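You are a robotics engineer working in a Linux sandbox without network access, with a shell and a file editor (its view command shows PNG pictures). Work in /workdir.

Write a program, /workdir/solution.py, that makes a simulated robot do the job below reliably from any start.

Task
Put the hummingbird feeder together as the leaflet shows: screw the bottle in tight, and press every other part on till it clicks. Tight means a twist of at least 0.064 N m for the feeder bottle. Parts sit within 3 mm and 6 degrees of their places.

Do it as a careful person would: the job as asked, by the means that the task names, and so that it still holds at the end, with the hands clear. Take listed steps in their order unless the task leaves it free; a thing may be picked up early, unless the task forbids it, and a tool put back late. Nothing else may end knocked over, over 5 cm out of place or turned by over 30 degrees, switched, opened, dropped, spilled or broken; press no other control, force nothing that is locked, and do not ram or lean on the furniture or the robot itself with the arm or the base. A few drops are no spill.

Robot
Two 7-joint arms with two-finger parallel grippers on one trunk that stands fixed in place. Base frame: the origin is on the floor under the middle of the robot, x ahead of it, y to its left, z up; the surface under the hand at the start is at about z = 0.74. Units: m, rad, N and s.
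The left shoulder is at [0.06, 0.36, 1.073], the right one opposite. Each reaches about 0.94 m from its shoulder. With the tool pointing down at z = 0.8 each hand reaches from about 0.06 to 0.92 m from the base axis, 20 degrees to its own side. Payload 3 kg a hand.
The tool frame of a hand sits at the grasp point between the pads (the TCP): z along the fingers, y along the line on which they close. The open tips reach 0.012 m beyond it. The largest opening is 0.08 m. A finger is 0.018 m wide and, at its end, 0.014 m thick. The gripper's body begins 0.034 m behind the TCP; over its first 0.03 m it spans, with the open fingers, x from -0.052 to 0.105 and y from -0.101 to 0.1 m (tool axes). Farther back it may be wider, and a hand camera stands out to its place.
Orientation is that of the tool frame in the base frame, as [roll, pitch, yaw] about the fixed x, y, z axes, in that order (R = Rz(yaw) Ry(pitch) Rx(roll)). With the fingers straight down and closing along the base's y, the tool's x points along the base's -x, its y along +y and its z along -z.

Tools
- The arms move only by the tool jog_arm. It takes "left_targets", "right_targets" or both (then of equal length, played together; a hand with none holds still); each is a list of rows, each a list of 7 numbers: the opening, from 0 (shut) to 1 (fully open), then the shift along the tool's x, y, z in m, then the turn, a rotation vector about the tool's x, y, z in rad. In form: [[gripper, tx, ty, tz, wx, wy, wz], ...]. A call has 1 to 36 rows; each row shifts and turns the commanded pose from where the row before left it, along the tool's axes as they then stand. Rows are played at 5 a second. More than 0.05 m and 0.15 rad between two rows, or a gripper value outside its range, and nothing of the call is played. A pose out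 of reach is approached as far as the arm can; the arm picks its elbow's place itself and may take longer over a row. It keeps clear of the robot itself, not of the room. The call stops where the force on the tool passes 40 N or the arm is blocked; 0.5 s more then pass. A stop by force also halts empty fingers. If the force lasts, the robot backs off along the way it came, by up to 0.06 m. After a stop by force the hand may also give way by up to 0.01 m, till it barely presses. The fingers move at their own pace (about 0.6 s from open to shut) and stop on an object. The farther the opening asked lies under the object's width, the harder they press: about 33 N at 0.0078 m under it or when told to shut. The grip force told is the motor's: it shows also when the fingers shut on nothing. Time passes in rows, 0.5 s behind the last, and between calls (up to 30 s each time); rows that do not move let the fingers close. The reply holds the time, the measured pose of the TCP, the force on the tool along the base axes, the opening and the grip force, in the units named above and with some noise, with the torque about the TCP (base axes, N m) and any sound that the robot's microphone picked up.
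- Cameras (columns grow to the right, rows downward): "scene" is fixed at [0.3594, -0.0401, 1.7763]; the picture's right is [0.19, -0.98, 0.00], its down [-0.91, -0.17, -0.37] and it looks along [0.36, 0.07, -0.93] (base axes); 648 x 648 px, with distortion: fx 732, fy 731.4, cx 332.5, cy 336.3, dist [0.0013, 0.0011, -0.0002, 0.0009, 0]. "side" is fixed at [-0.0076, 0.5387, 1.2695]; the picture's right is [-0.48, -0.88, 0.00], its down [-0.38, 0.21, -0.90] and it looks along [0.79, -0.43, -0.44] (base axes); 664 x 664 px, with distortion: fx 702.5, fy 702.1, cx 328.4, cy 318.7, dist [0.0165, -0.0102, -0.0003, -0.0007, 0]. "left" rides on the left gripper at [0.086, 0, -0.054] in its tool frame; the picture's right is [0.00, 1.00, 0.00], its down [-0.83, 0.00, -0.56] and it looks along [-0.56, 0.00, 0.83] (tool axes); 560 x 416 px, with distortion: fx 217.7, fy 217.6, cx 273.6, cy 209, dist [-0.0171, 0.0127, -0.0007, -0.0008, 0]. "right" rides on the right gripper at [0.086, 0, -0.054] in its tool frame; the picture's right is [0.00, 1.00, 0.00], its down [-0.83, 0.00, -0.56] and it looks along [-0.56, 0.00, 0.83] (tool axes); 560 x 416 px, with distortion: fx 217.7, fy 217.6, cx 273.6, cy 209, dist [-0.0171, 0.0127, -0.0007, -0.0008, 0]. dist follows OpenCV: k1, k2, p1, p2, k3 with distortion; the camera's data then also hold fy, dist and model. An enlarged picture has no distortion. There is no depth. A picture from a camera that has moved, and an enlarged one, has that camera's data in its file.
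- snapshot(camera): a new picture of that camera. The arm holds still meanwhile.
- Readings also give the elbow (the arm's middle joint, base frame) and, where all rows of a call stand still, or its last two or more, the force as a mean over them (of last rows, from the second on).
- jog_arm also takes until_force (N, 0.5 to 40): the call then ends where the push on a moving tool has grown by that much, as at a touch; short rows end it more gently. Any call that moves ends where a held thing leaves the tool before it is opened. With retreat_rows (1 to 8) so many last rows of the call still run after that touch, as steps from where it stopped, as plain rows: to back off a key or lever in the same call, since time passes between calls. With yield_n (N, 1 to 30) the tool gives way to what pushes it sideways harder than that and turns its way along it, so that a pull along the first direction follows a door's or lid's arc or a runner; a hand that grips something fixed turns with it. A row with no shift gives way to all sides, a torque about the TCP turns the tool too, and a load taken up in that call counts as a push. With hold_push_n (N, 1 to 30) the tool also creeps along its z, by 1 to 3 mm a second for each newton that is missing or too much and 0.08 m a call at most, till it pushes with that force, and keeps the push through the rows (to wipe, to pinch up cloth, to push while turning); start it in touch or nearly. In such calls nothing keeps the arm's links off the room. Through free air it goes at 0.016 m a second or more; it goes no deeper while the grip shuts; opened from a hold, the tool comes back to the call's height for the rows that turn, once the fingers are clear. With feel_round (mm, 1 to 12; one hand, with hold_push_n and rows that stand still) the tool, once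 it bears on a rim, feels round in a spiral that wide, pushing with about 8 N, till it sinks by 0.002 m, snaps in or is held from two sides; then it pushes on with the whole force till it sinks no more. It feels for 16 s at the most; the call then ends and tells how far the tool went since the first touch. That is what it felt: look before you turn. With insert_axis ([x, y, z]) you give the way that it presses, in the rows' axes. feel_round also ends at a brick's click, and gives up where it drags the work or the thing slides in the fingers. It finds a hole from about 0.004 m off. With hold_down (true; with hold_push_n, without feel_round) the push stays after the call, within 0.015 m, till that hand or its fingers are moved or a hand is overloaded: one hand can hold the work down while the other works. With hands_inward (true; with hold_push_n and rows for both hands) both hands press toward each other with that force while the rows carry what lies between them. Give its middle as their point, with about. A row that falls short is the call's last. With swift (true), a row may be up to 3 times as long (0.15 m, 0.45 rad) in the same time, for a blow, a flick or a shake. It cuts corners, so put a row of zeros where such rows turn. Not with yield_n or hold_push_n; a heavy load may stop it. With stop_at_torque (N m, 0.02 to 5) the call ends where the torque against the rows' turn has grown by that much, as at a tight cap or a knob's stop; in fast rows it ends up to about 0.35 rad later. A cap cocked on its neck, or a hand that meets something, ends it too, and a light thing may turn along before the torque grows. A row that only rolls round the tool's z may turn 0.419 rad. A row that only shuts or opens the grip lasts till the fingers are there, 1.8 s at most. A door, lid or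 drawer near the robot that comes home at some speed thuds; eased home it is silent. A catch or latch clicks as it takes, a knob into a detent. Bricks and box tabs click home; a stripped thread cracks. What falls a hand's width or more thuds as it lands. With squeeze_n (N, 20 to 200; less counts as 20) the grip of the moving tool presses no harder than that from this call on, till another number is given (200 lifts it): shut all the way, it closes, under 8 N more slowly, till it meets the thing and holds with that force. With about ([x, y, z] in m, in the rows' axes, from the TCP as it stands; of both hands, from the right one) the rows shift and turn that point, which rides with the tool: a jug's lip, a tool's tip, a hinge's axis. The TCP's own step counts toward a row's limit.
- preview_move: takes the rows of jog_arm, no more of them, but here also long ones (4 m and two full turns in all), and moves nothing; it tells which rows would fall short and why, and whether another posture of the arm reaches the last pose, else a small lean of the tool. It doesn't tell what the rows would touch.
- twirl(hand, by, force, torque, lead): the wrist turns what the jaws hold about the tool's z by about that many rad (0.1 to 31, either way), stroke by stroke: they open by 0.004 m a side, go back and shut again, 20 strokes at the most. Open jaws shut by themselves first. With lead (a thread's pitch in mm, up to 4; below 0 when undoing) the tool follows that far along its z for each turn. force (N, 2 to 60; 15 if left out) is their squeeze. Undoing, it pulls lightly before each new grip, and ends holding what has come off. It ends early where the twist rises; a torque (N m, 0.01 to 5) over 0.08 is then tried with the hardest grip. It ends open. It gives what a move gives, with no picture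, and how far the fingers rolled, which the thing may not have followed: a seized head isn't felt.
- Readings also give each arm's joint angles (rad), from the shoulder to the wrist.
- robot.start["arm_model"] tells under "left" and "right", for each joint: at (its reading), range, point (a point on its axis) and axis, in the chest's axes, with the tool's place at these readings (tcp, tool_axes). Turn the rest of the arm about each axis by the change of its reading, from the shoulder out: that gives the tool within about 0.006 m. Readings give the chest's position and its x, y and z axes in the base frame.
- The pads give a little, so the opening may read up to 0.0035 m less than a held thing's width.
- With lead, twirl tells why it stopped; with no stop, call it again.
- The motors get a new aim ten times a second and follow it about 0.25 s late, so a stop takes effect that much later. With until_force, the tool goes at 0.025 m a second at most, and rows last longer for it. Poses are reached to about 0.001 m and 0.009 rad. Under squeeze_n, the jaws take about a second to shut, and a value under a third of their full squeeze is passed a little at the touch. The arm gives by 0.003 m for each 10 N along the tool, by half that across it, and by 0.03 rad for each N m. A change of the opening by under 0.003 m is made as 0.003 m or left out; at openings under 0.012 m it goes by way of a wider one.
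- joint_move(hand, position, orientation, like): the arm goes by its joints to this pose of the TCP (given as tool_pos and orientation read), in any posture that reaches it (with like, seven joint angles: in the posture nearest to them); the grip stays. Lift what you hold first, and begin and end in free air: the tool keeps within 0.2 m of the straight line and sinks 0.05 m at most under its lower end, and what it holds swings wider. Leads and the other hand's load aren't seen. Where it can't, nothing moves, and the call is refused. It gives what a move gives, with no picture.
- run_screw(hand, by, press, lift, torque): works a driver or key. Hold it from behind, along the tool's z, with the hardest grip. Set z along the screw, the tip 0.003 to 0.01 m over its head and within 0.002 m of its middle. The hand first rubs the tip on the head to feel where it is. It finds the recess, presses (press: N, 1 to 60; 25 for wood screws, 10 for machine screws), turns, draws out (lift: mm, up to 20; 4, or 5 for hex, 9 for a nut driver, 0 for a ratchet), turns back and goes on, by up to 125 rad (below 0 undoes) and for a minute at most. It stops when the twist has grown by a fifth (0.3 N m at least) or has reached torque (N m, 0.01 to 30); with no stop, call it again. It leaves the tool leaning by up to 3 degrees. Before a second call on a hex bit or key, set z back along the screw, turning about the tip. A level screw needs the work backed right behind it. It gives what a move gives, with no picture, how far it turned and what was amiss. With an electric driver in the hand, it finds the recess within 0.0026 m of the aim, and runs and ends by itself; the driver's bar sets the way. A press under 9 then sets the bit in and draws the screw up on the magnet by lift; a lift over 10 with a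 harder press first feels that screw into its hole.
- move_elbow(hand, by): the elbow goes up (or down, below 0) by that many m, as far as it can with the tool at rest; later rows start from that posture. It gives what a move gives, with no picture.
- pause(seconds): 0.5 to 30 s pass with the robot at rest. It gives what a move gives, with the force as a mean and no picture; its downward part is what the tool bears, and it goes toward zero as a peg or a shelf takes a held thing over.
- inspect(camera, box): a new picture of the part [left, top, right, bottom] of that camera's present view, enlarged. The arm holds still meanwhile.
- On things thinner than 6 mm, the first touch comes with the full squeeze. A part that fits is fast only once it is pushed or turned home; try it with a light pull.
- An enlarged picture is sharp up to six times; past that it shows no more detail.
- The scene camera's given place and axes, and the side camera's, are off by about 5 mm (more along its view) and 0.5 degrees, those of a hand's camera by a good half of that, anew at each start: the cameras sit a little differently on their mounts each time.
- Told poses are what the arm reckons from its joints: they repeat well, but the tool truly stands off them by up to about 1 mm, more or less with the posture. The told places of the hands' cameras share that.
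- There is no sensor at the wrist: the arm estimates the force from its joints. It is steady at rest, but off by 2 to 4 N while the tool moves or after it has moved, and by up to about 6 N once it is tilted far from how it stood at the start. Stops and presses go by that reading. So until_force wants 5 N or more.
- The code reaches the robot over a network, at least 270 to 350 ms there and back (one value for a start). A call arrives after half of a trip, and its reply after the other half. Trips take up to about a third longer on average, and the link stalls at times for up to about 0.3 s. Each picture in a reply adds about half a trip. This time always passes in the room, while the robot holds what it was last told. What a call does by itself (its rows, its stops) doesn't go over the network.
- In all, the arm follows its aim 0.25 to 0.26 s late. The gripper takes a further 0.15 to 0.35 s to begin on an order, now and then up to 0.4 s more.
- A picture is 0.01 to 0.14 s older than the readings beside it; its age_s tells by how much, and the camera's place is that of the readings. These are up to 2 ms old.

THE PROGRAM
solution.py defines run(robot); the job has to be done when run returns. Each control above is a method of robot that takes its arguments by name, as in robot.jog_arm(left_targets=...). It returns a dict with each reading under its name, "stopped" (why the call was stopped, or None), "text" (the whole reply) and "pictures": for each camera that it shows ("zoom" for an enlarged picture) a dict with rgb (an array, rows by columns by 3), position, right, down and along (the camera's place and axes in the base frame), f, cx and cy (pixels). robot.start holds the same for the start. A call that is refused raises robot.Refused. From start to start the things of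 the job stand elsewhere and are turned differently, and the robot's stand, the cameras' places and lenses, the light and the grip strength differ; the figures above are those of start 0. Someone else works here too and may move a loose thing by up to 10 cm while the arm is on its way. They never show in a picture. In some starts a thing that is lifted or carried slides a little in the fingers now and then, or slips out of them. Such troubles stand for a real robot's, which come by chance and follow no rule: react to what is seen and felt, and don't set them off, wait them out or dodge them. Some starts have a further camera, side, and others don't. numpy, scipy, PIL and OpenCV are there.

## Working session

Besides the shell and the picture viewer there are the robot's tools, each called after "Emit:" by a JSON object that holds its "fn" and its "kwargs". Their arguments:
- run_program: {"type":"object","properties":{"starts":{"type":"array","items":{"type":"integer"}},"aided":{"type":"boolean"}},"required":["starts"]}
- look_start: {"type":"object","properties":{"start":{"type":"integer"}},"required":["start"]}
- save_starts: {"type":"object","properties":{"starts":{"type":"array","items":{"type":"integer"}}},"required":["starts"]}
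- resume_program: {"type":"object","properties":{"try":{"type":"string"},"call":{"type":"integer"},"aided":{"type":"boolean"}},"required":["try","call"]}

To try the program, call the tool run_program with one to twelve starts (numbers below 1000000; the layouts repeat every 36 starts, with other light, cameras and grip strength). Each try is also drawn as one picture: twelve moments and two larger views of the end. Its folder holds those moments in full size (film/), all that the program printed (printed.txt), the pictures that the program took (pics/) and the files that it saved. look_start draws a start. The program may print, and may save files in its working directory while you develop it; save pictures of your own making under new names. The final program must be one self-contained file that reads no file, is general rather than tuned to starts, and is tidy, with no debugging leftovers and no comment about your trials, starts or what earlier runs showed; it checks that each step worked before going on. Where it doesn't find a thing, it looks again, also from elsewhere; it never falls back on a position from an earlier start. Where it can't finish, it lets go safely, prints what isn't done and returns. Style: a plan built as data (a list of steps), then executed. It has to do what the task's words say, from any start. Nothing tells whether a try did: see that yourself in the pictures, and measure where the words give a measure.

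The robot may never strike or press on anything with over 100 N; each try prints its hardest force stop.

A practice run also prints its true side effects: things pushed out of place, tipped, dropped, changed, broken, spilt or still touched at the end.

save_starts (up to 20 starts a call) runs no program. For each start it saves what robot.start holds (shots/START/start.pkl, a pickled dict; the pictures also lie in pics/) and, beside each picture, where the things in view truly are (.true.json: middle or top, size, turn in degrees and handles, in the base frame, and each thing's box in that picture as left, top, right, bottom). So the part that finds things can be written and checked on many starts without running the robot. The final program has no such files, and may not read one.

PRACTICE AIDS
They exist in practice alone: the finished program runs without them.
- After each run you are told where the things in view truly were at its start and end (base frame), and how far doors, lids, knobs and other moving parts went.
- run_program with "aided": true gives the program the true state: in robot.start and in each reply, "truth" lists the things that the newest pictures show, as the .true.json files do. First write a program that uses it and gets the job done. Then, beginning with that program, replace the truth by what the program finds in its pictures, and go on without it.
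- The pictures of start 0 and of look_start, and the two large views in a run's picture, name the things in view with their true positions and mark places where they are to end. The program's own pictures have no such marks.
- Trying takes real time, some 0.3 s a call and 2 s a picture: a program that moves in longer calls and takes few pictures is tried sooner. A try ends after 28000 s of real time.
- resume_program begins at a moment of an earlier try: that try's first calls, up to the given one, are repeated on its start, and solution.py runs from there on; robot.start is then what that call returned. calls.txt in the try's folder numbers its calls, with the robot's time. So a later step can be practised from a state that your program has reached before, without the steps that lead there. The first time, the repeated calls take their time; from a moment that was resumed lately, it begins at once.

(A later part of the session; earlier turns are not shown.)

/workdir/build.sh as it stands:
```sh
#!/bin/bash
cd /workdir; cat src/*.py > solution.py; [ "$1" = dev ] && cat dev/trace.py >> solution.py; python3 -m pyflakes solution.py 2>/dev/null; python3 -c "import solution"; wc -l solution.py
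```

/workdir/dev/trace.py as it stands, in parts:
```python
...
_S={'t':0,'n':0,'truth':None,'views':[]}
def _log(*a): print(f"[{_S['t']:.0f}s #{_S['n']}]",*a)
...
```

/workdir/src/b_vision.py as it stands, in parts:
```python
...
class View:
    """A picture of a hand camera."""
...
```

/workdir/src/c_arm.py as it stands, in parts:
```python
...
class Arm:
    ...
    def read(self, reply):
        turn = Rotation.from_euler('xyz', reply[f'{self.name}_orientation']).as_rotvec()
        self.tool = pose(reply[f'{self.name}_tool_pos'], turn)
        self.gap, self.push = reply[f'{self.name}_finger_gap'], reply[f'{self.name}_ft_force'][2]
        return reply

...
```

```bash
cd /workdir && cat src/e_hands.py
```

```text
# ---------------------------------------------------------------- handling parts

EASY_REACH = 0.72       # from a shoulder, for work on the dish
PLUMB_REACH = 0.77      # from a shoulder, with the fingers straight down
ON_PEG = 0.0143         # the height of the bottle's mouth on the draining peg


def opening_for(kind):
    return kind.waist + (0.016 if kind is BOTTLE else 0.01)


def angle_between(a, b):
    return np.arccos(np.clip((np.einsum('...ij,...ij', a[..., :3, :3], b[..., :3, :3]) - 1) / 2, -1, 1))


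class Hands:
    """Looking, reaching, picking up and putting down, with either arm."""

    def __init__(self, robot):
        self.arms = [Arm(robot, 'left'), Arm(robot, 'right')]
        self.bench = Bench()

    # getting about

    def route(self, arm, goal):
        """Up, across over whatever is near the way, and down."""
        body = np.vstack((finger_points(arm.gap), PALM, *(arm.load.pieces() if arm.load else ())))
        hang = max(tool[2, 3] - apply(tool, body)[:, 2].min() for tool in (arm.tool, goal))
        way = np.linspace(arm.tool[:2, 3], goal[:2, 3], 20)
        tops = [piece[:, 2].max() for thing in self.bench.standing() for piece in thing.pieces()
                if length(way - thing.xy).min() < thing.kind.radius + 0.2]
        cruise = max([TABLE + 0.02, *tops]) + hang + 0.012
        return [shifted(tool, max(cruise - tool[2, 3], 0) * UP) for tool in (arm.tool, goal)] + [goal]

    def park(self, arm):
        if length(arm.tool[:3, 3] - arm.rest[:3, 3]) > 0.02:
            arm.move(*self.route(arm, arm.rest))

    def travel(self, arm, goal):
        for other in self.arms:
            if other is not arm:
                self.park(other)
        arm.move(*self.route(arm, goal))

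    def easiest(self, arm, tools, costs, tries=6):
        """The cheapest of these tool poses that the arm can get to, with its index; None if there is none."""
        costs = costs + arm.strain(tools) + 0.12 * angle_between(tools, arm.tool)
        for index in np.argsort(costs)[:tries]:
            if np.isfinite(costs[index]) and arm.reaches(*self.route(arm, tools[index])):
                return index
        return None

    def near(self, xy, reach):
        """The arms that have this place within that distance, the nearer first."""
        arms = sorted(self.arms, key=lambda arm: length(arm.shoulder[:2] - xy))
        return [arm for arm in arms if length(arm.shoulder[:2] - xy) <= reach]

    # looking

    def survey(self):
        """Looks over the table from above, with both hands, and maps it."""
        sights = []
        for arm in self.arms:
            for x, y, yaw in ((0.54, 0.06, -0.1), (0.54, 0.34, 0.0), (0.4, 0.44, 0.8))[::arm.side]:
                yaw *= arm.side
                self.travel(arm, hand_pose((x, y * arm.side, 1.05), yaw, polar(-0.2, yaw)[:2]))
                sights.append(Sight(arm.look()))
        self.bench.things = []
        self.bench.chart(sights)
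        self.search(KINDS)

    def search(self, kinds, around=None):
        """Looks from other places and sides till all loose things of these kinds are found."""
        spots = GRID[::64, ::64][self.bench.margin[::64, ::64] > 0.02]
        spots = np.vstack((spots, *(t.xy + polar(0.06, k * QUARTER)[:2] for t in self.bench.all(BOTTLE) for k in range(4))))
        here = np.mean([t.xy for t in self.bench.things] or spots, 0) if around is None else around
        for index, xy in enumerate([here, *sorted(spots, key=lambda spot: length(spot - here))[:20]]):
            if not self.bench.missing(kinds):
                return
            arm = self.near(xy, np.inf)[0]
            tools = np.array([hand_pose(self.drawn_in(arm, xy, 1.0), arm.bearing(xy) + turn) for turn in (0, 1.2, -1.2)])
            costs = self.bench.risk(arm, tools, WIDEST) + (np.arange(3) != index % 3)
            choice = self.easiest(arm, tools, costs)
            if choice is not None:
                self.travel(arm, tools[choice])
                self.bench.note(Sight(arm.look()))

    def find(self, kind):
        """The loose things of a kind, looked for again if need be."""
        if not self.bench.all(kind):
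            self.search([kind])
        if not self.bench.all(kind):
            raise Setback(f'no {kind.name} is in sight')
        return self.bench.all(kind)[:self.bench.due(kind)]

    @staticmethod
    def drawn_in(arm, xy, z, reach=EASY_REACH):
        return polar(np.clip(length(xy - arm.shoulder[:2]), 0.35, reach), arm.bearing(xy), z) + (*arm.shoulder[:2], 0)

    def identify(self, arm, thing, view):
        """Measures a thing in a near view. If it is not there, looks for it and gives up this attempt."""
        frame, support = measure(view, thing)
        if support < 0.6:
            self.bench.note(Sight(view))
            frame, support = measure(view, thing)
        if support < (0.4 if thing.kind is BOTTLE else 0.5):
            self.bench.drop(thing)
            if not arm.load:
                self.search([thing.kind], thing.xy)
            raise Setback(f'the {thing.kind.name} is not where it was')
        self.bench.update(thing, frame, 0.0)
        thing.doubt = 0.001
        if thing not in self.bench.things:
            self.bench.things.append(thing)

    def calibrate(self, arm):
        """Finds how a hand's camera sits on its mount, from views of a large part all round."""
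        if arm.calibrated:
            return
        target = min(self.find(DISH)[:1] + self.bench.all(COVER)[:1], key=lambda t: length(t.xy - arm.shoulder[:2]))
        views, turns = [], ((1.3, 0.87), (0.0, 0.91), (-1.3, 0.87), (-2.6, 0.9), (0.0, 0.86))
        for turn, z in turns:
            tools = np.array([hand_pose(self.drawn_in(arm, target.xy, z, reach), arm.bearing(target.xy) + turn * arm.side)
                              for reach in (0.75, 0.7)])
            choice = self.easiest(arm, tools, self.bench.risk(arm, tools, WIDEST) + (0, 1))
            if choice is not None:
                self.travel(arm, tools[choice])
                views.append(arm.look())
        self.bench.note(Sight(views[-1]))
        frame, support, mount = fit(views, target, search=0.012, calibrate=True)
        if len(views) < 3 or support < 0.7:
            raise Setback(f'the {arm.name} camera could not be checked against the {target.kind.name}')
        arm.eye.mount, arm.calibrated = mount, True
        self.bench.update(target, frame, 0.001)

    def inspect(self, arm, thing):
        """Goes over a thing to measure it."""
        z = thing.middle[2] + thing.kind.height / 2 + 0.07
        tools = np.array([hand_pose(self.drawn_in(arm, thing.xy, z, PLUMB_REACH), arm.bearing(thing.xy) + turn)
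                          for turn in (0, 0.8, -0.8)])
        choice = self.easiest(arm, tools, self.bench.risk(arm, tools, WIDEST))
        if choice is None:
            raise Setback(f'no view of the {thing.kind.name}')
        self.travel(arm, tools[choice])
        self.identify(arm, thing, arm.look())

    # picking up

    def grip_costs(self, arm, thing, tools, lean, without=()):
        tilt = np.pi - np.arccos(np.clip(tools[:, 2, 2], -1, 1))
        costs = self.bench.risk(arm, tools, opening_for(thing.kind), thing, without) + arm.strain(tools)
        costs += 5 * length(tools[:, :2, 3] - thing.xy)
        return np.where(tilt <= lean + 0.01, costs + 2.5 * tilt, np.inf)

    def can_grip(self, thing, arms, lean=np.inf, without=(), tools=None):
        """The arm that grips a thing best, leaning no more than that; None if none can."""
        tools = grips(thing) if tools is None else tools
        costs = [self.grip_costs(arm, thing, tools, lean, without).min() for arm in arms]
        return arms[np.argmin(costs)] if np.isfinite(costs).any() else None

    def pick(self, arm, thing, lean=np.inf, options=grips):
        """Looks at a thing from just over it, grips it and lifts it."""
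        def choose():
            tools = options(thing)
            choice = self.easiest(arm, tools, self.grip_costs(arm, thing, tools, lean) - np.minimum(arm.strain(tools), 9))
            if choice is None:
                raise Setback(f'no way to grip the {thing.kind.name}')
            return tools[choice]

        self.calibrate(arm)
        arm.opening = WIDEST
        standoff = 0.06 if thing.kind.height < 0.1 and thing.kind.radius < 0.03 else 0.09
        for _ in range(3):
            lookout = shifted(choose(), standoff * UP)
            self.travel(arm, lookout)
            view = arm.look()
            self.bench.note(Sight(view))
            self.identify(arm, thing, view)
            grip = choose()
            if length(grip[:2, 3] - lookout[:2, 3]) < 0.03:
                break
        arm.opening = opening_for(thing.kind)
        top = max(piece[:, 2].max() for piece in thing.pieces())
        above = shifted(grip, (top + 0.018 - grip[2, 3]) * UP)
        arm.move(*self.route(arm, above)[:2] if angle_between(grip, arm.tool) > 0.1 else (), above)
        arm.move(grip, step=0.005, until_force=10)
        arm.set_fingers(0)
        if abs(arm.gap - thing.kind.waist + 0.001) > 0.004:
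            raise Setback(f'the fingers did not close on the {thing.kind.name}')
        arm.load = thing.moved(np.linalg.inv(arm.tool))
        arm.load.pose[1, 3] -= arm.load.middle[1]
        self.bench.drop(thing)
        arm.move(shifted(arm.tool, 0.035 * UP), step=0.015)

    def check_load(self, arm, view):
        """Measures how the load sits in the fingers, as it may have slid."""
        load = arm.load
        for play, search in (((0.001, 0.0005, 0.001, 0.005, 0.015, 0.05), 0.004),
                             ((0.005, 0.0005, 0.005, 0.005, 0.15, 0.1), 0.012)):
            frame, support = fit([view], load.moved(view.tool), play, view.tool[:3, :3], search, held=True)
            if support > 0.5:
                load.pose = np.linalg.inv(view.tool) @ frame
                return
        raise Setback(f'the {load.kind.name} has shifted in the fingers')

    # putting down

    def holds(self, arm, frames):
        """The tool poses that bring the load into these poses, and the risk of each."""
        tools = frames @ np.linalg.inv(arm.load.pose)
        return tools, self.bench.risk(arm, tools, opening_for(arm.load.kind))

    def free_poses(self, kind, merit):
        """Poses on clear table for a part, with their costs; merit rates poses for what is to come."""
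        spots = GRID[::8, ::8][self.bench.margin[::8, ::8] > kind.radius + 0.02]
        turned = [lying((0, 0), yaw) if kind is BOTTLE else upright((0, 0), yaw) for yaw in np.arange(12) * np.pi / 6]
        frames = np.tile(turned, (len(spots), 1, 1))
        frames[:, :2, 3] += np.repeat(spots, len(turned), 0)
        corners = np.vstack(kind.outline)
        footprint = cells(carried(frames, np.vstack([corners[::len(corners) // 30] * (k, k, 1) for k in (0, 0.5, 1)])))
        room = np.minimum(self.bench.room(), self.bench.margin + 0.01)[footprint].min(1)
        costs = np.where(room > 0.02, 20 * np.maximum(0.07 - room, 0), np.inf) + merit(frames)
        return frames, costs

    def put_down(self, arm, frames, costs):
        """Sets the load down in the best of these poses."""
        kind = arm.load.kind
        costs = costs + 3 * length(frames[:, :2, 3] - arm.tool[:2, 3])
        best = np.argsort(costs + arm.strain(frames @ np.linalg.inv(arm.load.pose)))[:300]
        tools, risk = self.holds(arm, frames[best])
        choice = self.easiest(arm, tools, costs[best] + risk, 12)
        if choice is None:
            raise Setback(f'no place to put the {kind.name}')
        self.travel(arm, shifted(tools[choice], 0.025 * UP))
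        over = arm.touch(tools[choice])
        if over is None or over > 0.012:
            raise Setback(f'the {kind.name} did not come down on the table')
        self.bench.things.append(Thing(kind, frames[best][choice], 0.004, 5))
        self.let_go(arm)

    def let_go(self, arm, rise=0.05):
        arm.load = None
        if arm.opening == 0:
            arm.set_fingers(arm.gap + 0.012)
        arm.move(shifted(arm.tool, rise * UP), step=0.015)

    def handy(self, frames):
        """Rates poses by how easily an arm that works on the dish takes a part from there."""
        arms = self.near(self.bench.site, EASY_REACH + 0.03) or self.arms
        reach = np.min([np.abs(length(frames[:, :2, 3] - arm.shoulder[:2]) - 0.58) for arm in arms], 0)
        return 30 * np.maximum(reach - 0.12, 0) + 8 * np.maximum(0.2 - length(frames[:, :2, 3] - self.bench.site), 0)

    def upendable(self, frames):
        """Rates poses of the lying bottle by how easily it is stood on the peg from there."""
        arm = self.near(self.find(PEG)[0].xy, np.inf)[0]
        sample_pose = lying((0, 0), 0)
        strain = arm.strain(frames @ np.linalg.inv(sample_pose) @ upending_grips(sample_pose)[1])
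        return 3 * np.minimum(strain, 3)

    def make_grippable(self, thing):
        """Returns an arm that can grip the thing, after moving a neighbour if that is in the way."""
        arm = self.can_grip(thing, self.arms)
        neighbours = sorted((t for t in self.bench.things if t is not thing and t.kind not in (DISH, PEG)),
                            key=lambda t: length(t.xy - thing.xy))[:3]
        for neighbour in neighbours if arm is None else ():
            if self.can_grip(thing, self.arms, without=[neighbour]) and self.can_grip(neighbour, self.arms):
                self.shift(neighbour)
                return self.can_grip(thing, self.arms)
        return arm

    def shift(self, thing):
        """Moves a loose part to a clear and handy place."""
        arm = self.make_grippable(thing)
        if arm is None:
            raise Setback(f'the {thing.kind.name} is out of reach')
        self.pick(arm, thing)
        self.put_aside(arm)

    def put_aside(self, arm):
        kind = arm.load.kind
        self.put_down(arm, *self.free_poses(kind, self.upendable if kind is BOTTLE else self.handy))
```

```bash
cd /workdir && cat src/f_job.py dev/trace.py; ls runs
```

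```text
# ---------------------------------------------------------------- the job

@dataclass(frozen=True)
class Seat:
    """Where a part belongs in the dish's frame, and how far over that it begins to enter."""
    kind: Kind
    place: tuple
    entry: float

    def poses(self, dish):
        """The part's poses that look alike."""
        turns = np.arange(12) * np.pi / 6 if self.kind is BOTTLE else np.arange(self.kind.fold) * self.kind.period
        return np.array([dish.pose @ pose(self.place, (0, 0, turn)) for turn in turns])


COVER_SEAT = Seat(COVER, (0, 0, 0.017), 0.025)
FLOWER_SEATS = [Seat(FLOWER, tuple(polar(SEAT_RADIUS, k * QUARTER, 0.027)), 0.01) for k in range(4)]
GUARD_SEATS = [Seat(GUARD, tuple(polar(SEAT_RADIUS, k * QUARTER, 0.0385)), 0.008) for k in range(4)]
BOTTLE_SEAT = Seat(BOTTLE, (0, 0, 0.026), 0.016)
CAP_SEAT = Seat(CAP, (0, 0, 0.1675), 0.012)
PRESSES = (10, 18, 25, 30)


class Job(Hands):

    # step 1: the dish goes where the arms can work on it

    def choose_site(self):
        bench, dish = self.bench, self.find(DISH)[0]
        peg = self.find(PEG)[0]
        spots = np.vstack((dish.xy, GRID[::4, ::4][bench.margin[::4, ::4] > 0.095]))
        reach = np.array([length(spots - arm.shoulder[:2]) for arm in self.arms])
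        main = reach[self.arms.index(self.near(peg.xy, np.inf)[0])]
        away = length(spots - dish.xy)
        costs = 4 * away + 0.5 * (away > 0) + 10 * np.maximum(main - 0.68, 0)
        costs += 20 * np.maximum(0.12 - bench.margin[cells(spots)], 0)
        costs[(main > EASY_REACH) | (main < 0.42) | (length(spots - peg.xy) < 0.165) & (away > 0)] = np.inf
        for thing in bench.things:
            if thing.kind not in (DISH, PEG):
                costs += (1 + (thing.kind is BOTTLE)) * (self.gap_to_dish(thing, spots) < 0.012) * (away > 0)
                within = [length(thing.xy - arm.shoulder[:2]) < PLUMB_REACH for arm in self.arms]
                costs += 1.0 * any(within) * ~np.any(reach[within] <= EASY_REACH, 0)
        return spots[np.argmin(costs)]

    @staticmethod
    def gap_to_dish(thing, spots):
        corners = np.vstack(thing.pieces())[::4, :2]
        return length(spots[..., None, :] - corners).min(-1) - DISH.radius

    def place_dish(self):
        dish = self.find(DISH)[0]
        self.calibrate(self.near(self.find(PEG)[0].xy, np.inf)[0])
        self.bench.site = site = self.choose_site()
        if length(site - dish.xy) < 0.005:
            return
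        for thing in list(self.bench.things):
            if thing in self.bench.things and thing.kind not in (DISH, PEG) and self.gap_to_dish(thing, site) < 0.012:
                self.shift(thing)
        arm = self.can_grip(dish, self.near(site, EASY_REACH))
        if arm is None:
            raise Setback('the dish is out of reach')
        self.pick(arm, dish)
        self.put_down(arm, np.array([upright(site, dish.yaw + k * np.pi / 6) for k in range(12)]), np.zeros(12))

    # steps 2 to 4 and 6: parts that are pressed on

    def workers(self):
        return self.near(self.find(DISH)[0].xy, EASY_REACH + 0.015)

    def ready(self, kind):
        """A loose part of this kind and an arm that can take it, fingers straight down, to the dish."""
        for _ in range(3):
            things = self.find(kind)
            for thing in things:
                arm = self.can_grip(thing, self.workers(), lean=0)
                if arm:
                    return arm, thing
            self.shift(things[0])
        raise Setback(f'the {kind.name} could not be brought within reach')

    def bring_over(self, arm, seat, costs=0):
        """Carries the load to just over its seat, by a fresh look at both, and returns the tool's pose when seated."""
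        dish = self.find(DISH)[0]
        for _ in range(3):
            tools, risk = self.holds(arm, seat.poses(dish))
            choice = self.easiest(arm, tools, risk + (costs(tools) if costs else 0))
            if choice is None:
                raise Setback(f'the seat of the {seat.kind.name} is out of reach')
            self.travel(arm, shifted(tools[choice], (seat.entry + 0.03) * UP))
            view = arm.look()
            self.check_load(arm, view)
            self.identify(arm, dish, view)
            goal = seat.poses(dish)[choice] @ np.linalg.inv(arm.load.pose)
            if length(goal[:2, 3] - arm.tool[:2, 3]) < 0.015:
                break
        if slant(goal) < np.pi - 0.35:
            raise Setback(f'the {seat.kind.name} has tipped in the fingers')
        arm.move(shifted(goal, (seat.entry + 0.012) * UP), step=0.01, until_force=10)
        arm.move(shifted(goal, (seat.entry + 0.003) * UP), step=0.005, until_force=10)
        return goal

    def press_on(self, seat):
        arm, thing = self.ready(seat.kind)
        self.pick(arm, thing, lean=0)
        goal = self.bring_over(arm, seat)
        arm.clicked = False
        arm.touch(goal)
        for force in PRESSES:
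            if not arm.clicked:
                arm.jog(rest=6, hold_push_n=force)
            if not arm.clicked and force == PRESSES[0] and arm.tool[2, 3] - goal[2, 3] > 0.005:
                arm.jog(rest=6, hold_push_n=12, feel_round=4)
        if not arm.clicked:
            arm.jog(arm.rows([shifted(arm.tool, -0.006 * UP)], 0.001), rest=2, until_force=8)
        if not arm.clicked:
            raise Setback(f'the {seat.kind.name} did not click')
        self.bench.fitted.append(Thing(seat.kind, pose(seat.place)))
        self.let_go(arm, 0.06)
        self.confirm(arm, seat)

    def confirm(self, arm, seat):
        view, dish = arm.look(), self.find(DISH)[0]
        self.identify(arm, dish, view)
        expected = Thing(seat.kind, dish.pose @ pose(seat.place))
        frame, support = fit([view], expected, (0.0005, 0.0005, 0.003, 0.01, 0.01, 0.2))
        frame = turn_to_marks(view, seat.kind, frame)
        print('confirm', seat.kind.name, round(support, 2), (np.linalg.inv(expected.pose) @ frame)[:3, 3].round(4),
              np.degrees(wrap(Thing(seat.kind, frame).yaw - dish.yaw, seat.kind.period)).round(1))

    # step 5: the bottle

    def ready_cap(self):
        cap = self.find(CAP)[0]
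        if self.handy(cap.pose[None])[0] > 1.5 or not self.can_grip(cap, self.workers(), lean=0):
            self.shift(cap)

    def stand_bottle(self):
        """Stands the bottle on the draining peg, neck down, so that it can be gripped from above."""
        peg = self.find(PEG)[0]
        arm = self.near(peg.xy, np.inf)[0]
        for _ in range(2):
            bottle = self.find(BOTTLE)[0]
            if self.can_grip(bottle, [arm], tools=upending_grips(bottle.pose)):
                break
            self.shift(bottle)
        bottle = self.find(BOTTLE)[0]
        self.inspect(arm, peg)
        self.pick(arm, bottle, options=lambda thing: upending_grips(thing.pose))
        frames = np.array([upright(peg.xy, yaw, TABLE + ON_PEG) for yaw in np.radians(np.arange(0, 360, 15))])
        tools, risk = self.holds(arm, frames)
        aslant = np.abs(np.abs(wrap(hand_yaw(tools) - arm.bearing(peg.xy))) - 0.6)
        choice = self.easiest(arm, tools, risk + aslant, 14)
        if choice is None:
            raise Setback('the bottle cannot be brought over the draining peg')
        self.travel(arm, shifted(tools[choice], 0.05 * UP))
        self.check_load(arm, arm.look())
        goal = frames[choice] @ np.linalg.inv(arm.load.pose)
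        arm.move(shifted(goal, 0.04 * UP), step=0.01)
        arm.move(shifted(goal, 0.032 * UP), step=0.01)
        over = arm.touch(goal)
        if over is None or over > 0.008:
            raise Setback('the bottle did not slide over the draining peg')
        self.bench.things.append(Thing(BOTTLE, frames[choice], 0.003, 9))
        arm.load = None
        arm.set_fingers(WIDEST)
        arm.move(arm.tool @ pose((0, 0, -0.06)), step=0.015)

    def turn_bottle(self, arm, angle, push, **options):
        """Turns the bottle clockwise about the dish's axis, pressing down; returns how far the hand went."""
        axis, before = upright(self.find(DISH)[0].xy), arm.spin(arm.tool)
        count = int(angle / 0.11) + 1
        step = np.linalg.inv(arm.tool) @ axis @ pose(turn=(0, 0, -angle / count)) @ np.linalg.inv(axis) @ arm.tool
        arm.jog([(*step[:3, 3], *Rotation.from_matrix(step[:3, :3]).as_rotvec())] * count, hold_push_n=push, **options)
        return before - arm.spin(arm.tool)

    def start_bottle(self):
        """Takes the bottle off the peg, sets its neck in the dish and turns till the thread holds it."""
        bottle = self.find(BOTTLE)[0]
        arm = self.near(bottle.xy, np.inf)[0]
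        self.pick(arm, bottle, lean=0.25)
        goal = self.bring_over(arm, BOTTLE_SEAT, lambda tools: np.abs(arm.spin(tools) - 1.9))
        over = arm.touch(goal)
        print('bottle over', over)
        if over is not None and over > 0.012:
            arm.jog(rest=6, hold_push_n=8, feel_round=5)
        if over is None or arm.tool[2, 3] - goal[2, 3] > 0.012:
            raise Setback('the neck of the bottle did not go into the dish')
        arm.load = None
        self.bench.fitted.append(Thing(BOTTLE, pose(BOTTLE_SEAT.place)))
        self.turned = self.turn_bottle(arm, arm.spin(arm.tool) + 2.2, 6)

    def tighten_bottle(self):
        """Screws the bottle down till the dish, pressed on the table, turns with it."""
        dish = self.find(DISH)[0]
        arm = self.workers()[0] if self.workers()[-1].opening else self.workers()[-1]
        for _ in range(30):
            if arm.opening or arm.spin(arm.tool) < -1.6:
                arm.set_fingers(WIDEST)
                self.identify(arm, dish, arm.look())
                height = TABLE + BOTTLE_SEAT.place[2] + BOTTLE.ledge + 0.012 + 0.008 * max(1 - self.turned / 13, 0)
                grip = hand_pose((*dish.xy, height), arm.bearing(dish.xy) + 2.2 - arm.side * np.pi / 4)
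                arm.move(shifted(grip, 0.004 * UP))
                arm.move(grip)
                arm.set_fingers(0)
            before = dish.yaw
            angle = np.clip(12 - self.turned, 0.6, arm.spin(arm.tool) + 2.25)
            self.turned += self.turn_bottle(arm, angle, 6 if angle > 0.6 else 12)
            self.identify(arm, dish, arm.look())
            print('turned', round(self.turned, 2), 'dish', round(dish.yaw - before, 3), arm.tool[:3, 3], arm.push)
            if angle <= 0.6 and before - dish.yaw > 0.15:
                arm.set_fingers(WIDEST)
                self.let_go(arm, 0.07)
                return self.confirm(arm, BOTTLE_SEAT)
        raise Setback('the bottle did not get tight')

    def clear_hands(self):
        for arm in self.arms:
            self.park(arm)

    def recover(self):
        """Gets the hands empty and out of touch."""
        for arm in self.arms:
            if arm.load:
                arm.move(shifted(arm.tool, 0.035 * UP), step=0.01)
                self.put_aside(arm)
            elif arm.tool[2, 3] < 0.98:
                self.let_go(arm)


def make_plan():
    """The steps in the leaflet's order: what each is for, the method that does it, and its arguments."""
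    return [
        ('find the parts', Job.survey),
        ('set the dish where both hands can work', Job.place_dish),
        ('press the cover on', Job.press_on, COVER_SEAT),
        *((f'press flower {n} on', Job.press_on, seat) for n, seat in enumerate(FLOWER_SEATS, 1)),
        *((f'press bee guard {n} on', Job.press_on, seat) for n, seat in enumerate(GUARD_SEATS, 1)),
        ('lay the hanger cap ready', Job.ready_cap),
        ('stand the bottle on the draining peg', Job.stand_bottle),
        ('set the bottle into the dish', Job.start_bottle),
        ('screw the bottle tight', Job.tighten_bottle),
        ('press the hanger cap on', Job.press_on, CAP_SEAT),
        ('take the hands away', Job.clear_hands),
    ]


def attempt(job, purpose, action, *arguments, tries=4):
    for _ in range(tries):
        try:
            action(job, *arguments)
            print(f'done: {purpose}')
            return True
        except (Setback, job.refusal) as setback:
            print(f'setback ({purpose}): {setback}')
            for _ in range(3):
                try:
                    job.recover()
                    break
                except (Setback, job.refusal) as further:
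                    print(f'setback (freeing the hands): {further}')
    return False


def run(robot):
    job, plan = Job(robot), make_plan()
    job.refusal = robot.Refused
    for index, step in enumerate(plan):
        if not attempt(job, *step):
            attempt(job, *plan[-1])
            print('not done: ' + '; '.join(purpose for purpose, *_ in plan[index:-1]))
            return
    print('the feeder is together')


# ---- development tracing (not part of the final program)
import time as _time, traceback as _tb, pickle as _pk
np.set_printoptions(precision=4, suppress=True, linewidth=200)
_NAME={'dish':'nectar dish','cover':'feeder cover','flower':'feeder flower','bee guard':'bee guard','hanger cap':'hanger cap','draining peg':'draining peg','bottle':'feeder bottle'}
_S={'t':0,'n':0,'truth':None,'views':[]}
def _log(*a): print(f"[{_S['t']:.0f}s #{_S['n']}]",*a)
class _Robot:
    def __init__(s,r): s._r=r; s.start=r.start; s.Refused=r.Refused
    def __getattr__(s,k):
        f=getattr(s._r,k)
        def g(**kw):
            _S['n']+=1; r=f(**kw); _S['t']=r.get('time',_S['t']); _S['r']=r
            if r.get('truth') and r.get('pictures'): _S['truth']=r['truth']
            extra=[l for l in r['text'].split('\n') if not l.startswith(('left_','right_','chest','time','left joints','right joints','stopped'))]
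            if k=='preview_move':
                if 'every row is in reach' not in r['text']: _log('   preview',r['text'][:230].replace('\n',' '))
            elif k=='jog_arm':
                h='left' if 'left_targets' in kw else 'right'; o={a:b for a,b in kw.items() if 'targets' not in a}
                if r['stopped'] or extra or 'hold_push_n' in o: _log('   jog',h,o,r[h+'_tool_pos'],'f',r[h+'_ft_force'],'tz',r[h+'_wrist_torque'][2],'gap',r[h+'_finger_gap'],(r['stopped'] or '')[:100],extra or '')
            return r
        return g
def _true(kind,xy):
    c=[t for t in _S['truth'] or [] if t['name']==_NAME[kind.name]]
    if not c: return ''
    t=min(c,key=lambda t:length(np.array(t['centre'][:2])-xy)); return f"err={((xy-t['centre'][:2])*1e3).round(1)} z={t['foot_top_z']} tilt={t['tilt']}"
def _wrap(cls,name,before=None,after=None):
    f=getattr(cls,name)
    def g(self,*a,**k):
        if before: before(self,*a,**k)
        r=f(self,*a,**k)
        if after: after(self,r,*a,**k)
        return r
    setattr(cls,name,g)
_fit0=fit
def fit(*a,**k):
    r=_fit0(*a,**k); _S['sup']=round(float(r[1]),2)
    if k.get('held'): _log('   heldfit',_S['sup'])
    return r
def _look(self,v):
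    r=_S['r']; pic=dict(r['pictures'][self.name]); pic['rgb']=cv2.imencode('.png',pic['rgb'])[1] if KEEP else None
    _S['views'].append(dict(n=_S['n'],hand=self.name,pic=pic,tool=self.tool,gap=self.gap,mount=self.eye.mount.copy(),table=self.eye.table,truth=r.get('truth'),load=(self.load.kind.name,self.load.pose.copy()) if self.load else None))
KEEP=False
_wrap(Arm,'look',after=_look)
_wrap(Hands,'identify',after=lambda s,r,arm,t,v:_log('  saw',t.kind.name,t.xy,f'yaw {np.degrees(t.yaw):.1f}',_S['sup'],_true(t.kind,t.xy)))
_wrap(Hands,'pick',before=lambda s,arm,t,*a,**k:_log(' pick',arm.name,t.kind.name,t.xy),after=lambda s,r,arm,t,*a,**k:_log('  holds',arm.gap,'at',arm.load.pose[:3,3]*1e3,f'lean {np.degrees(np.pi-slant(arm.tool)):.0f} spin {arm.spin(arm.tool):.2f}'))
def _cl0(s,arm,v): _S['lp']=arm.load.pose.copy()
def _cl1(s,r,arm,v):
    d=arm.load.pose@np.linalg.inv(_S['lp']); _log('  in hand: shift',((arm.load.pose-_S['lp'])[:3,3]*1e3).round(1),'turn',np.degrees(Rotation.from_matrix(d[:3,:3]).as_rotvec()).round(1),_true(arm.load.kind,arm.load.moved(arm.tool).xy))
_wrap(Hands,'check_load',_cl0,_cl1)
_wrap(Hands,'put_down',after=lambda s,r,arm,*a:_log(' put',s.bench.things[-1].kind.name,s.bench.things[-1].xy))
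_wrap(Arm,'touch',before=lambda s,goal,**k:_log('  touch from',((s.tool-goal)[:3,3]*1e3).round(1)),after=lambda s,r,goal,**k:_log('  touched at',((s.tool-goal)[:3,3]*1e3).round(1)))
def _sv(s,r):
    for t in s.bench.things: _log('  ',t.kind.name,t.xy.round(3),t.sightings)
    b=s.bench; im=np.dstack([np.clip(b.margin*2000,0,255),np.clip((b.backdrop-TABLE)*800,0,255),(relief(b.things)>0)*255]).astype(np.uint8)[::-1,::-1]; cv2.imwrite('map.png',im)
_wrap(Hands,'survey',after=_sv)
_wrap(Hands,'search',before=lambda s,k,*a:_log(' search',[x.name for x in s.bench.missing(k)]))
_wrap(Job,'choose_site',after=lambda s,r:_log(' site',r,'dish',s.bench.all(DISH)[0].xy))
_run0=run
def run(robot):
    t0=_time.time()
    try: _run0(_Robot(robot))
    except Exception: print(_tb.format_exc())
    _log('end; real',round(_time.time()-t0)); _pk.dump(_S['views'],open('views.pkl','wb'))
003_start0
004_start1
005_start1
006_start1
007_start24
008_start24
009_start24
010_start24
011_start24
012_start16
012_start20
012_start24
013_start1
```

```bash
cd /workdir && cat runs/013_start1/printed.txt | tail -20; cat runs/013_start1/calls.txt; cat dev/base.py | head -80
```

```text
    if not attempt(job, *step):
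           ~~~~~~~^^^^^^^^^^^^
  File "solution.py", line 1355, in attempt
    action(job, *arguments)
    ~~~~~~^^^^^^^^^^^^^^^^^
  File "solution.py", line 1409, in g
    r=f(self,*a,**k)
  File "solution.py", line 889, in survey
    sights.append(Sight(arm.look()))
                        ~~~~~~~~^^
  File "solution.py", line 1409, in g
    r=f(self,*a,**k)
  File "solution.py", line 673, in look
    reply = self.read(self.robot.snapshot(camera=self.name))
  File "solution.py", line 594, in read
    turn = Rotation.from_euler('xyz', reply[f'{self.name}_orientation']).as_rotvec()
                                      ~~~~~^^^^^^^^^^^^^^^^^^^^^^^^^^^^
KeyError: 'left_orientation'

[6s #3] end; real 4
1 3.2 s jog_arm
2 6.1 s jog_arm
3 6.6 s snapshot
import numpy as np, cv2, pickle
from scipy.spatial.transform import Rotation as Rot
np.set_printoptions(precision=4,suppress=True,linewidth=200)
DOWN=np.diag([-1.,1,-1])
def Rz(a): return Rot.from_rotvec([0,0,a]).as_matrix()
def Ry(a): return Rot.from_rotvec([0,a,0]).as_matrix()
def ori(yaw=0,tilt=0): return Rz(yaw)@Ry(-tilt)@DOWN
class Arm:
    def __init__(s,robot,h):
        s.robot=robot; s.h=h; s.take(robot.start); s.g=min(1,s.gap/.08)
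    def take(s,r):
        s.r=r; h=s.h
        s.p=np.array(r[h+'_tool_pos']); s.R=Rot.from_euler('xyz',r[h+'_orientation']).as_matrix()
        s.f=np.array(r[h+'_ft_force']); s.t=np.array(r[h+'_wrist_torque']); s.gap=r[h+'_finger_gap']
        return r
    def rows(s,p,R=None,step=.04,astep=.13,p0=None,R0=None):
        p0=s.p if p0 is None else p0; R0=s.R if R0 is None else R0
        R=R0 if R is None else R; p=np.array(p,float)
        w=Rot.from_matrix(R0.T@R).as_rotvec()
        n=max(1,int(np.ceil(max(np.linalg.norm(p-p0)/step,np.linalg.norm(w)/astep))))
        out=[]
        for i in range(n):
            Ri=R0@Rot.from_rotvec(w*i/n).as_matrix()
            out.append([s.g,*(Ri.T@(p-p0)/n),*(w/n)])
        return out
    def jog(s,rows,**k):
        for i in range(0,len(rows),36):
            r=s.take(s.robot.jog_arm(**{s.h+'_targets':[[float(x) for x in q] for q in rows[i:i+36]]},**k))
        return r
    def go(s,p,R=None,step=.04,**k):
        return s.jog(s.rows(p,R,step),**k)
    def grip(s,g,**k):
        s.g=g; return s.jog([[g,0,0,0,0,0,0]],**k)
    def still(s,n=3,**k): return s.jog([[s.g,0,0,0,0,0,0]]*n,**k)
    def show(s,tag=''):
        r=s.r
        extra=[l for l in r['text'].split('\n') if not l.startswith(('left_','right_','chest','time','left joints','right joints','stopped'))]
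        print(f"[{r['time']:.1f}] {tag} {s.h} p={s.p} rpy={np.array(r[s.h+'_orientation'])} f={s.f} t={s.t} gap={s.gap} gf={r[s.h+'_grasp_force']} stop={(r['stopped'] or '')[:90]} {extra}")
def find(r,name): return [t for t in r['truth'] if t['name']==name]
def zoom(robot,cam,pic,P,half):
    d=np.array(P)-pic['position']; z=d@pic['along']
    u=pic['cx']+pic['f']*(d@pic['right'])/z; v=pic['cy']+pic['f']*(d@pic['down'])/z; h=pic['f']*half/z
    H,W=pic['rgb'].shape[:2]
    return robot.inspect(camera=cam,box=[int(max(0,u-h)),int(max(0,v-h)),int(min(W,u+h)),int(min(H,v+h))])
def goto(A,p,R=None,step=.04,tol=.0007,n=2):
    for i in range(n):
        A.jog(A.rows(p,R,step)+[[A.g,0,0,0,0,0,0]])
        if A.r['stopped']: A.show('STOP'); return
        if np.linalg.norm(A.p-p)<tol and (R is None or Rot.from_matrix(A.R.T@R).magnitude()<.005): return
def look(A): return A.robot.snapshot(camera=A.h)
def near(r,name,p):
    c=find(r,name); return min(c,key=lambda t:np.linalg.norm(np.array(t['centre'][:2])-p[:2]))
def press(A,forces,tag):
    for f in forces:
        A.still(6,hold_push_n=f); A.show(f'{tag} push {f}')
        if 'heard' in A.r['text'].lower(): break
def unload(A):
    A.jog([[A.g,*(A.R.T@[0,0,max(0,A.f[2])*.0003]),0,0,0]]+[[A.g,0,0,0,0,0,0]]*2); A.show('unload')

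def short(t): return t['name'],t['centre'],t['yaw'],t['tilt'],t['foot_top_z']
```

```bash
cd /workdir && python3 - <<'E'
import re
p='src/c_arm.py'; s=open(p).read()
s=s.replace("""        reply = self.read(self.robot.snapshot(camera=self.name))
        return View(reply['pictures'][self.name], self.eye, self.tool, self.gap, self.load)""","""        picture = self.robot.snapshot(camera=self.name)['pictures'][self.name]
        return View(picture, self.eye, self.tool, self.gap, self.load)""")
open(p,'w').write(s)
p='dev/trace.py'; s=open(p).read()
s=s.replace("KEEP=False","KEEP=True")
s=s.replace("            if k=='preview_move':","            if k=='snapshot' and not _S.get('snap'): _S['snap']=1; _log(list(r),r['text'][:300])\n            if k=='preview_move':")
open(p,'w').write(s)
E
./build.sh dev
```

```text
1443 solution.py
```

Emit:
{"fn": "run_program", "kwargs": {"starts": [1], "aided": true}}

```text
start 1: the program ran to its end; ended at 392 s after 223 calls; force stops 0; side effects: none; picture: runs/014_start1/film.png
truly, at the start (base frame, m): nectar dish middle [0.738, 0.075, 0.761], turned -89.0 degrees; feeder cover middle [0.746, 0.402, 0.752], turned 110.0 degrees; feeder flower middle [0.583, -0.05, 0.749], turned 123.0 degrees; bee guard middle [0.526, 0.114, 0.748], turned 0.0 degrees; feeder flower middle [0.563, 0.074, 0.749], turned 89.0 degrees; bee guard middle [0.631, -0.227, 0.748], turned 99.0 degrees; feeder flower middle [0.585, 0.279, 0.749], turned -15.0 degrees; bee guard middle [0.729, -0.078, 0.748], turned -42.0 degrees; feeder flower middle [0.564, 0.475, 0.749], turned 120.0 degrees; bee guard middle [0.572, -0.182, 0.748], turned 35.0 degrees; feeder bottle middle [0.702, -0.345, 0.768], turned 116.0 degrees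; hanger cap middle [0.626, -0.283, 0.76], turned -146.0 degrees; draining peg middle [0.772, -0.179, 0.761], turned -90.0 degrees
truly, at the end (base frame, m): nectar dish middle [0.632, 0.009, 0.761], turned -87.0 degrees; feeder cover middle [0.632, 0.009, 0.77], turned 92.0 degrees; feeder flower middle [0.582, 0.006, 0.776], turned -145.0 degrees; bee guard middle [0.526, 0.114, 0.748], turned 0.0 degrees; feeder flower middle [0.682, 0.011, 0.776], turned 147.0 degrees; bee guard middle [0.631, -0.227, 0.748], turned 99.0 degrees; feeder flower middle [0.63, 0.059, 0.776], turned -69.0 degrees; bee guard middle [0.729, -0.078, 0.748], turned -42.0 degrees; feeder flower middle [0.634, -0.041, 0.776], turned 4.0 degrees; bee guard middle [0.572, -0.182, 0.748], turned 35.0 degrees; feeder bottle middle [0.702, -0.345, 0.768], turned 116.0 degrees; hanger cap middle [0.626, -0.283, 0.76], turned -146.0 degrees; garden door middle [-0.01, -0.634, 0.916], turned to 0.0 degrees (shut 0.0, open 85.0)
truly, parts that move: garden door turns from 0 (shut) to 85 (open) degrees: 0 at the start, 0 to 0 on the way, 0 at the end
e from here; it does with the tool turned by [0.227, -0.12
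[380s #214]    preview right hand would fall short: row 13, 14, 15, 16, 17 (row 13: the arm would meet the other arm; short by 0.02 m and 0.017 rad; no clear posture reaches the last pose from here)
[380s #215]    preview right hand would fall short: row 17, 18, 19, 20, 21, 22 (row 17: the arm would meet the other arm; short by 0.01 m and 0.035 rad; no clear posture reaches the last pose from here; it does with the tool turned by [0.244, -0.07, 0.0
setback (press bee guard 1 on): no way to grip the bee guard
[385s #216]  pick right bee guard [ 0.73  -0.075]
[385s #217]    preview right hand would fall short: row 13, 14, 15 (row 13: the arm would meet the other arm; short by 0.039 m and 0.035 rad; no clear posture reaches the last pose from here; it does with the tool turned by [0.227, -0.14, 0.0] rad about
[385s #218]    preview right hand would fall short: row 13, 14, 15 (row 13: the arm would meet the other arm; short by 0.039 m and 0.052 rad; no clear posture reaches the last pose from here; it does with the tool turned by [0.192, -0.192, 0.0] rad abou
[385s #219]    preview right hand would fall short: row 18, 19, 20, 21, 22 (row 18: the arm would meet the other arm; short by 0.008 m and 0.035 rad; no clear posture reaches the last pose from here; it does with the tool turned by [0.192, -0.192, 0.0] 
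[385s #220]    preview right hand would fall short: row 20, 21, 22, 23, 24 (row 20: the arm would meet the other arm; short by 0.021 m and 0.105 rad; no clear posture reaches the last pose from here; it does with the tool turned by [0.227, -0.122, 0.0] 
[385s #221]    preview right hand would fall short: row 13, 14, 15 (row 13: the arm would meet the other arm; short by 0.04 m and 0.017 rad; no clear posture reaches the last pose from here; it does with the tool turned by [0.244, -0.07, 0.0] rad about 
[385s #222]    preview right hand would fall short: row 17, 18, 19, 20 (row 17: the arm would meet the other arm; short by 0.028 m and 0.105 rad; no clear posture reaches the last pose from here; it does with the tool turned by [0.227, 0.122, 0.0] rad a
setback (press bee guard 1 on): no way to grip the bee guard
done: take the hands away
not done: press bee guard 1 on; press bee guard 2 on; press bee guard 3 on; press bee guard 4 on; lay the hanger cap ready; stand the bottle on the draining peg; set the bottle into the dish; screw the bottle tight; press the hanger cap on
[392s #223] end; real 321
```

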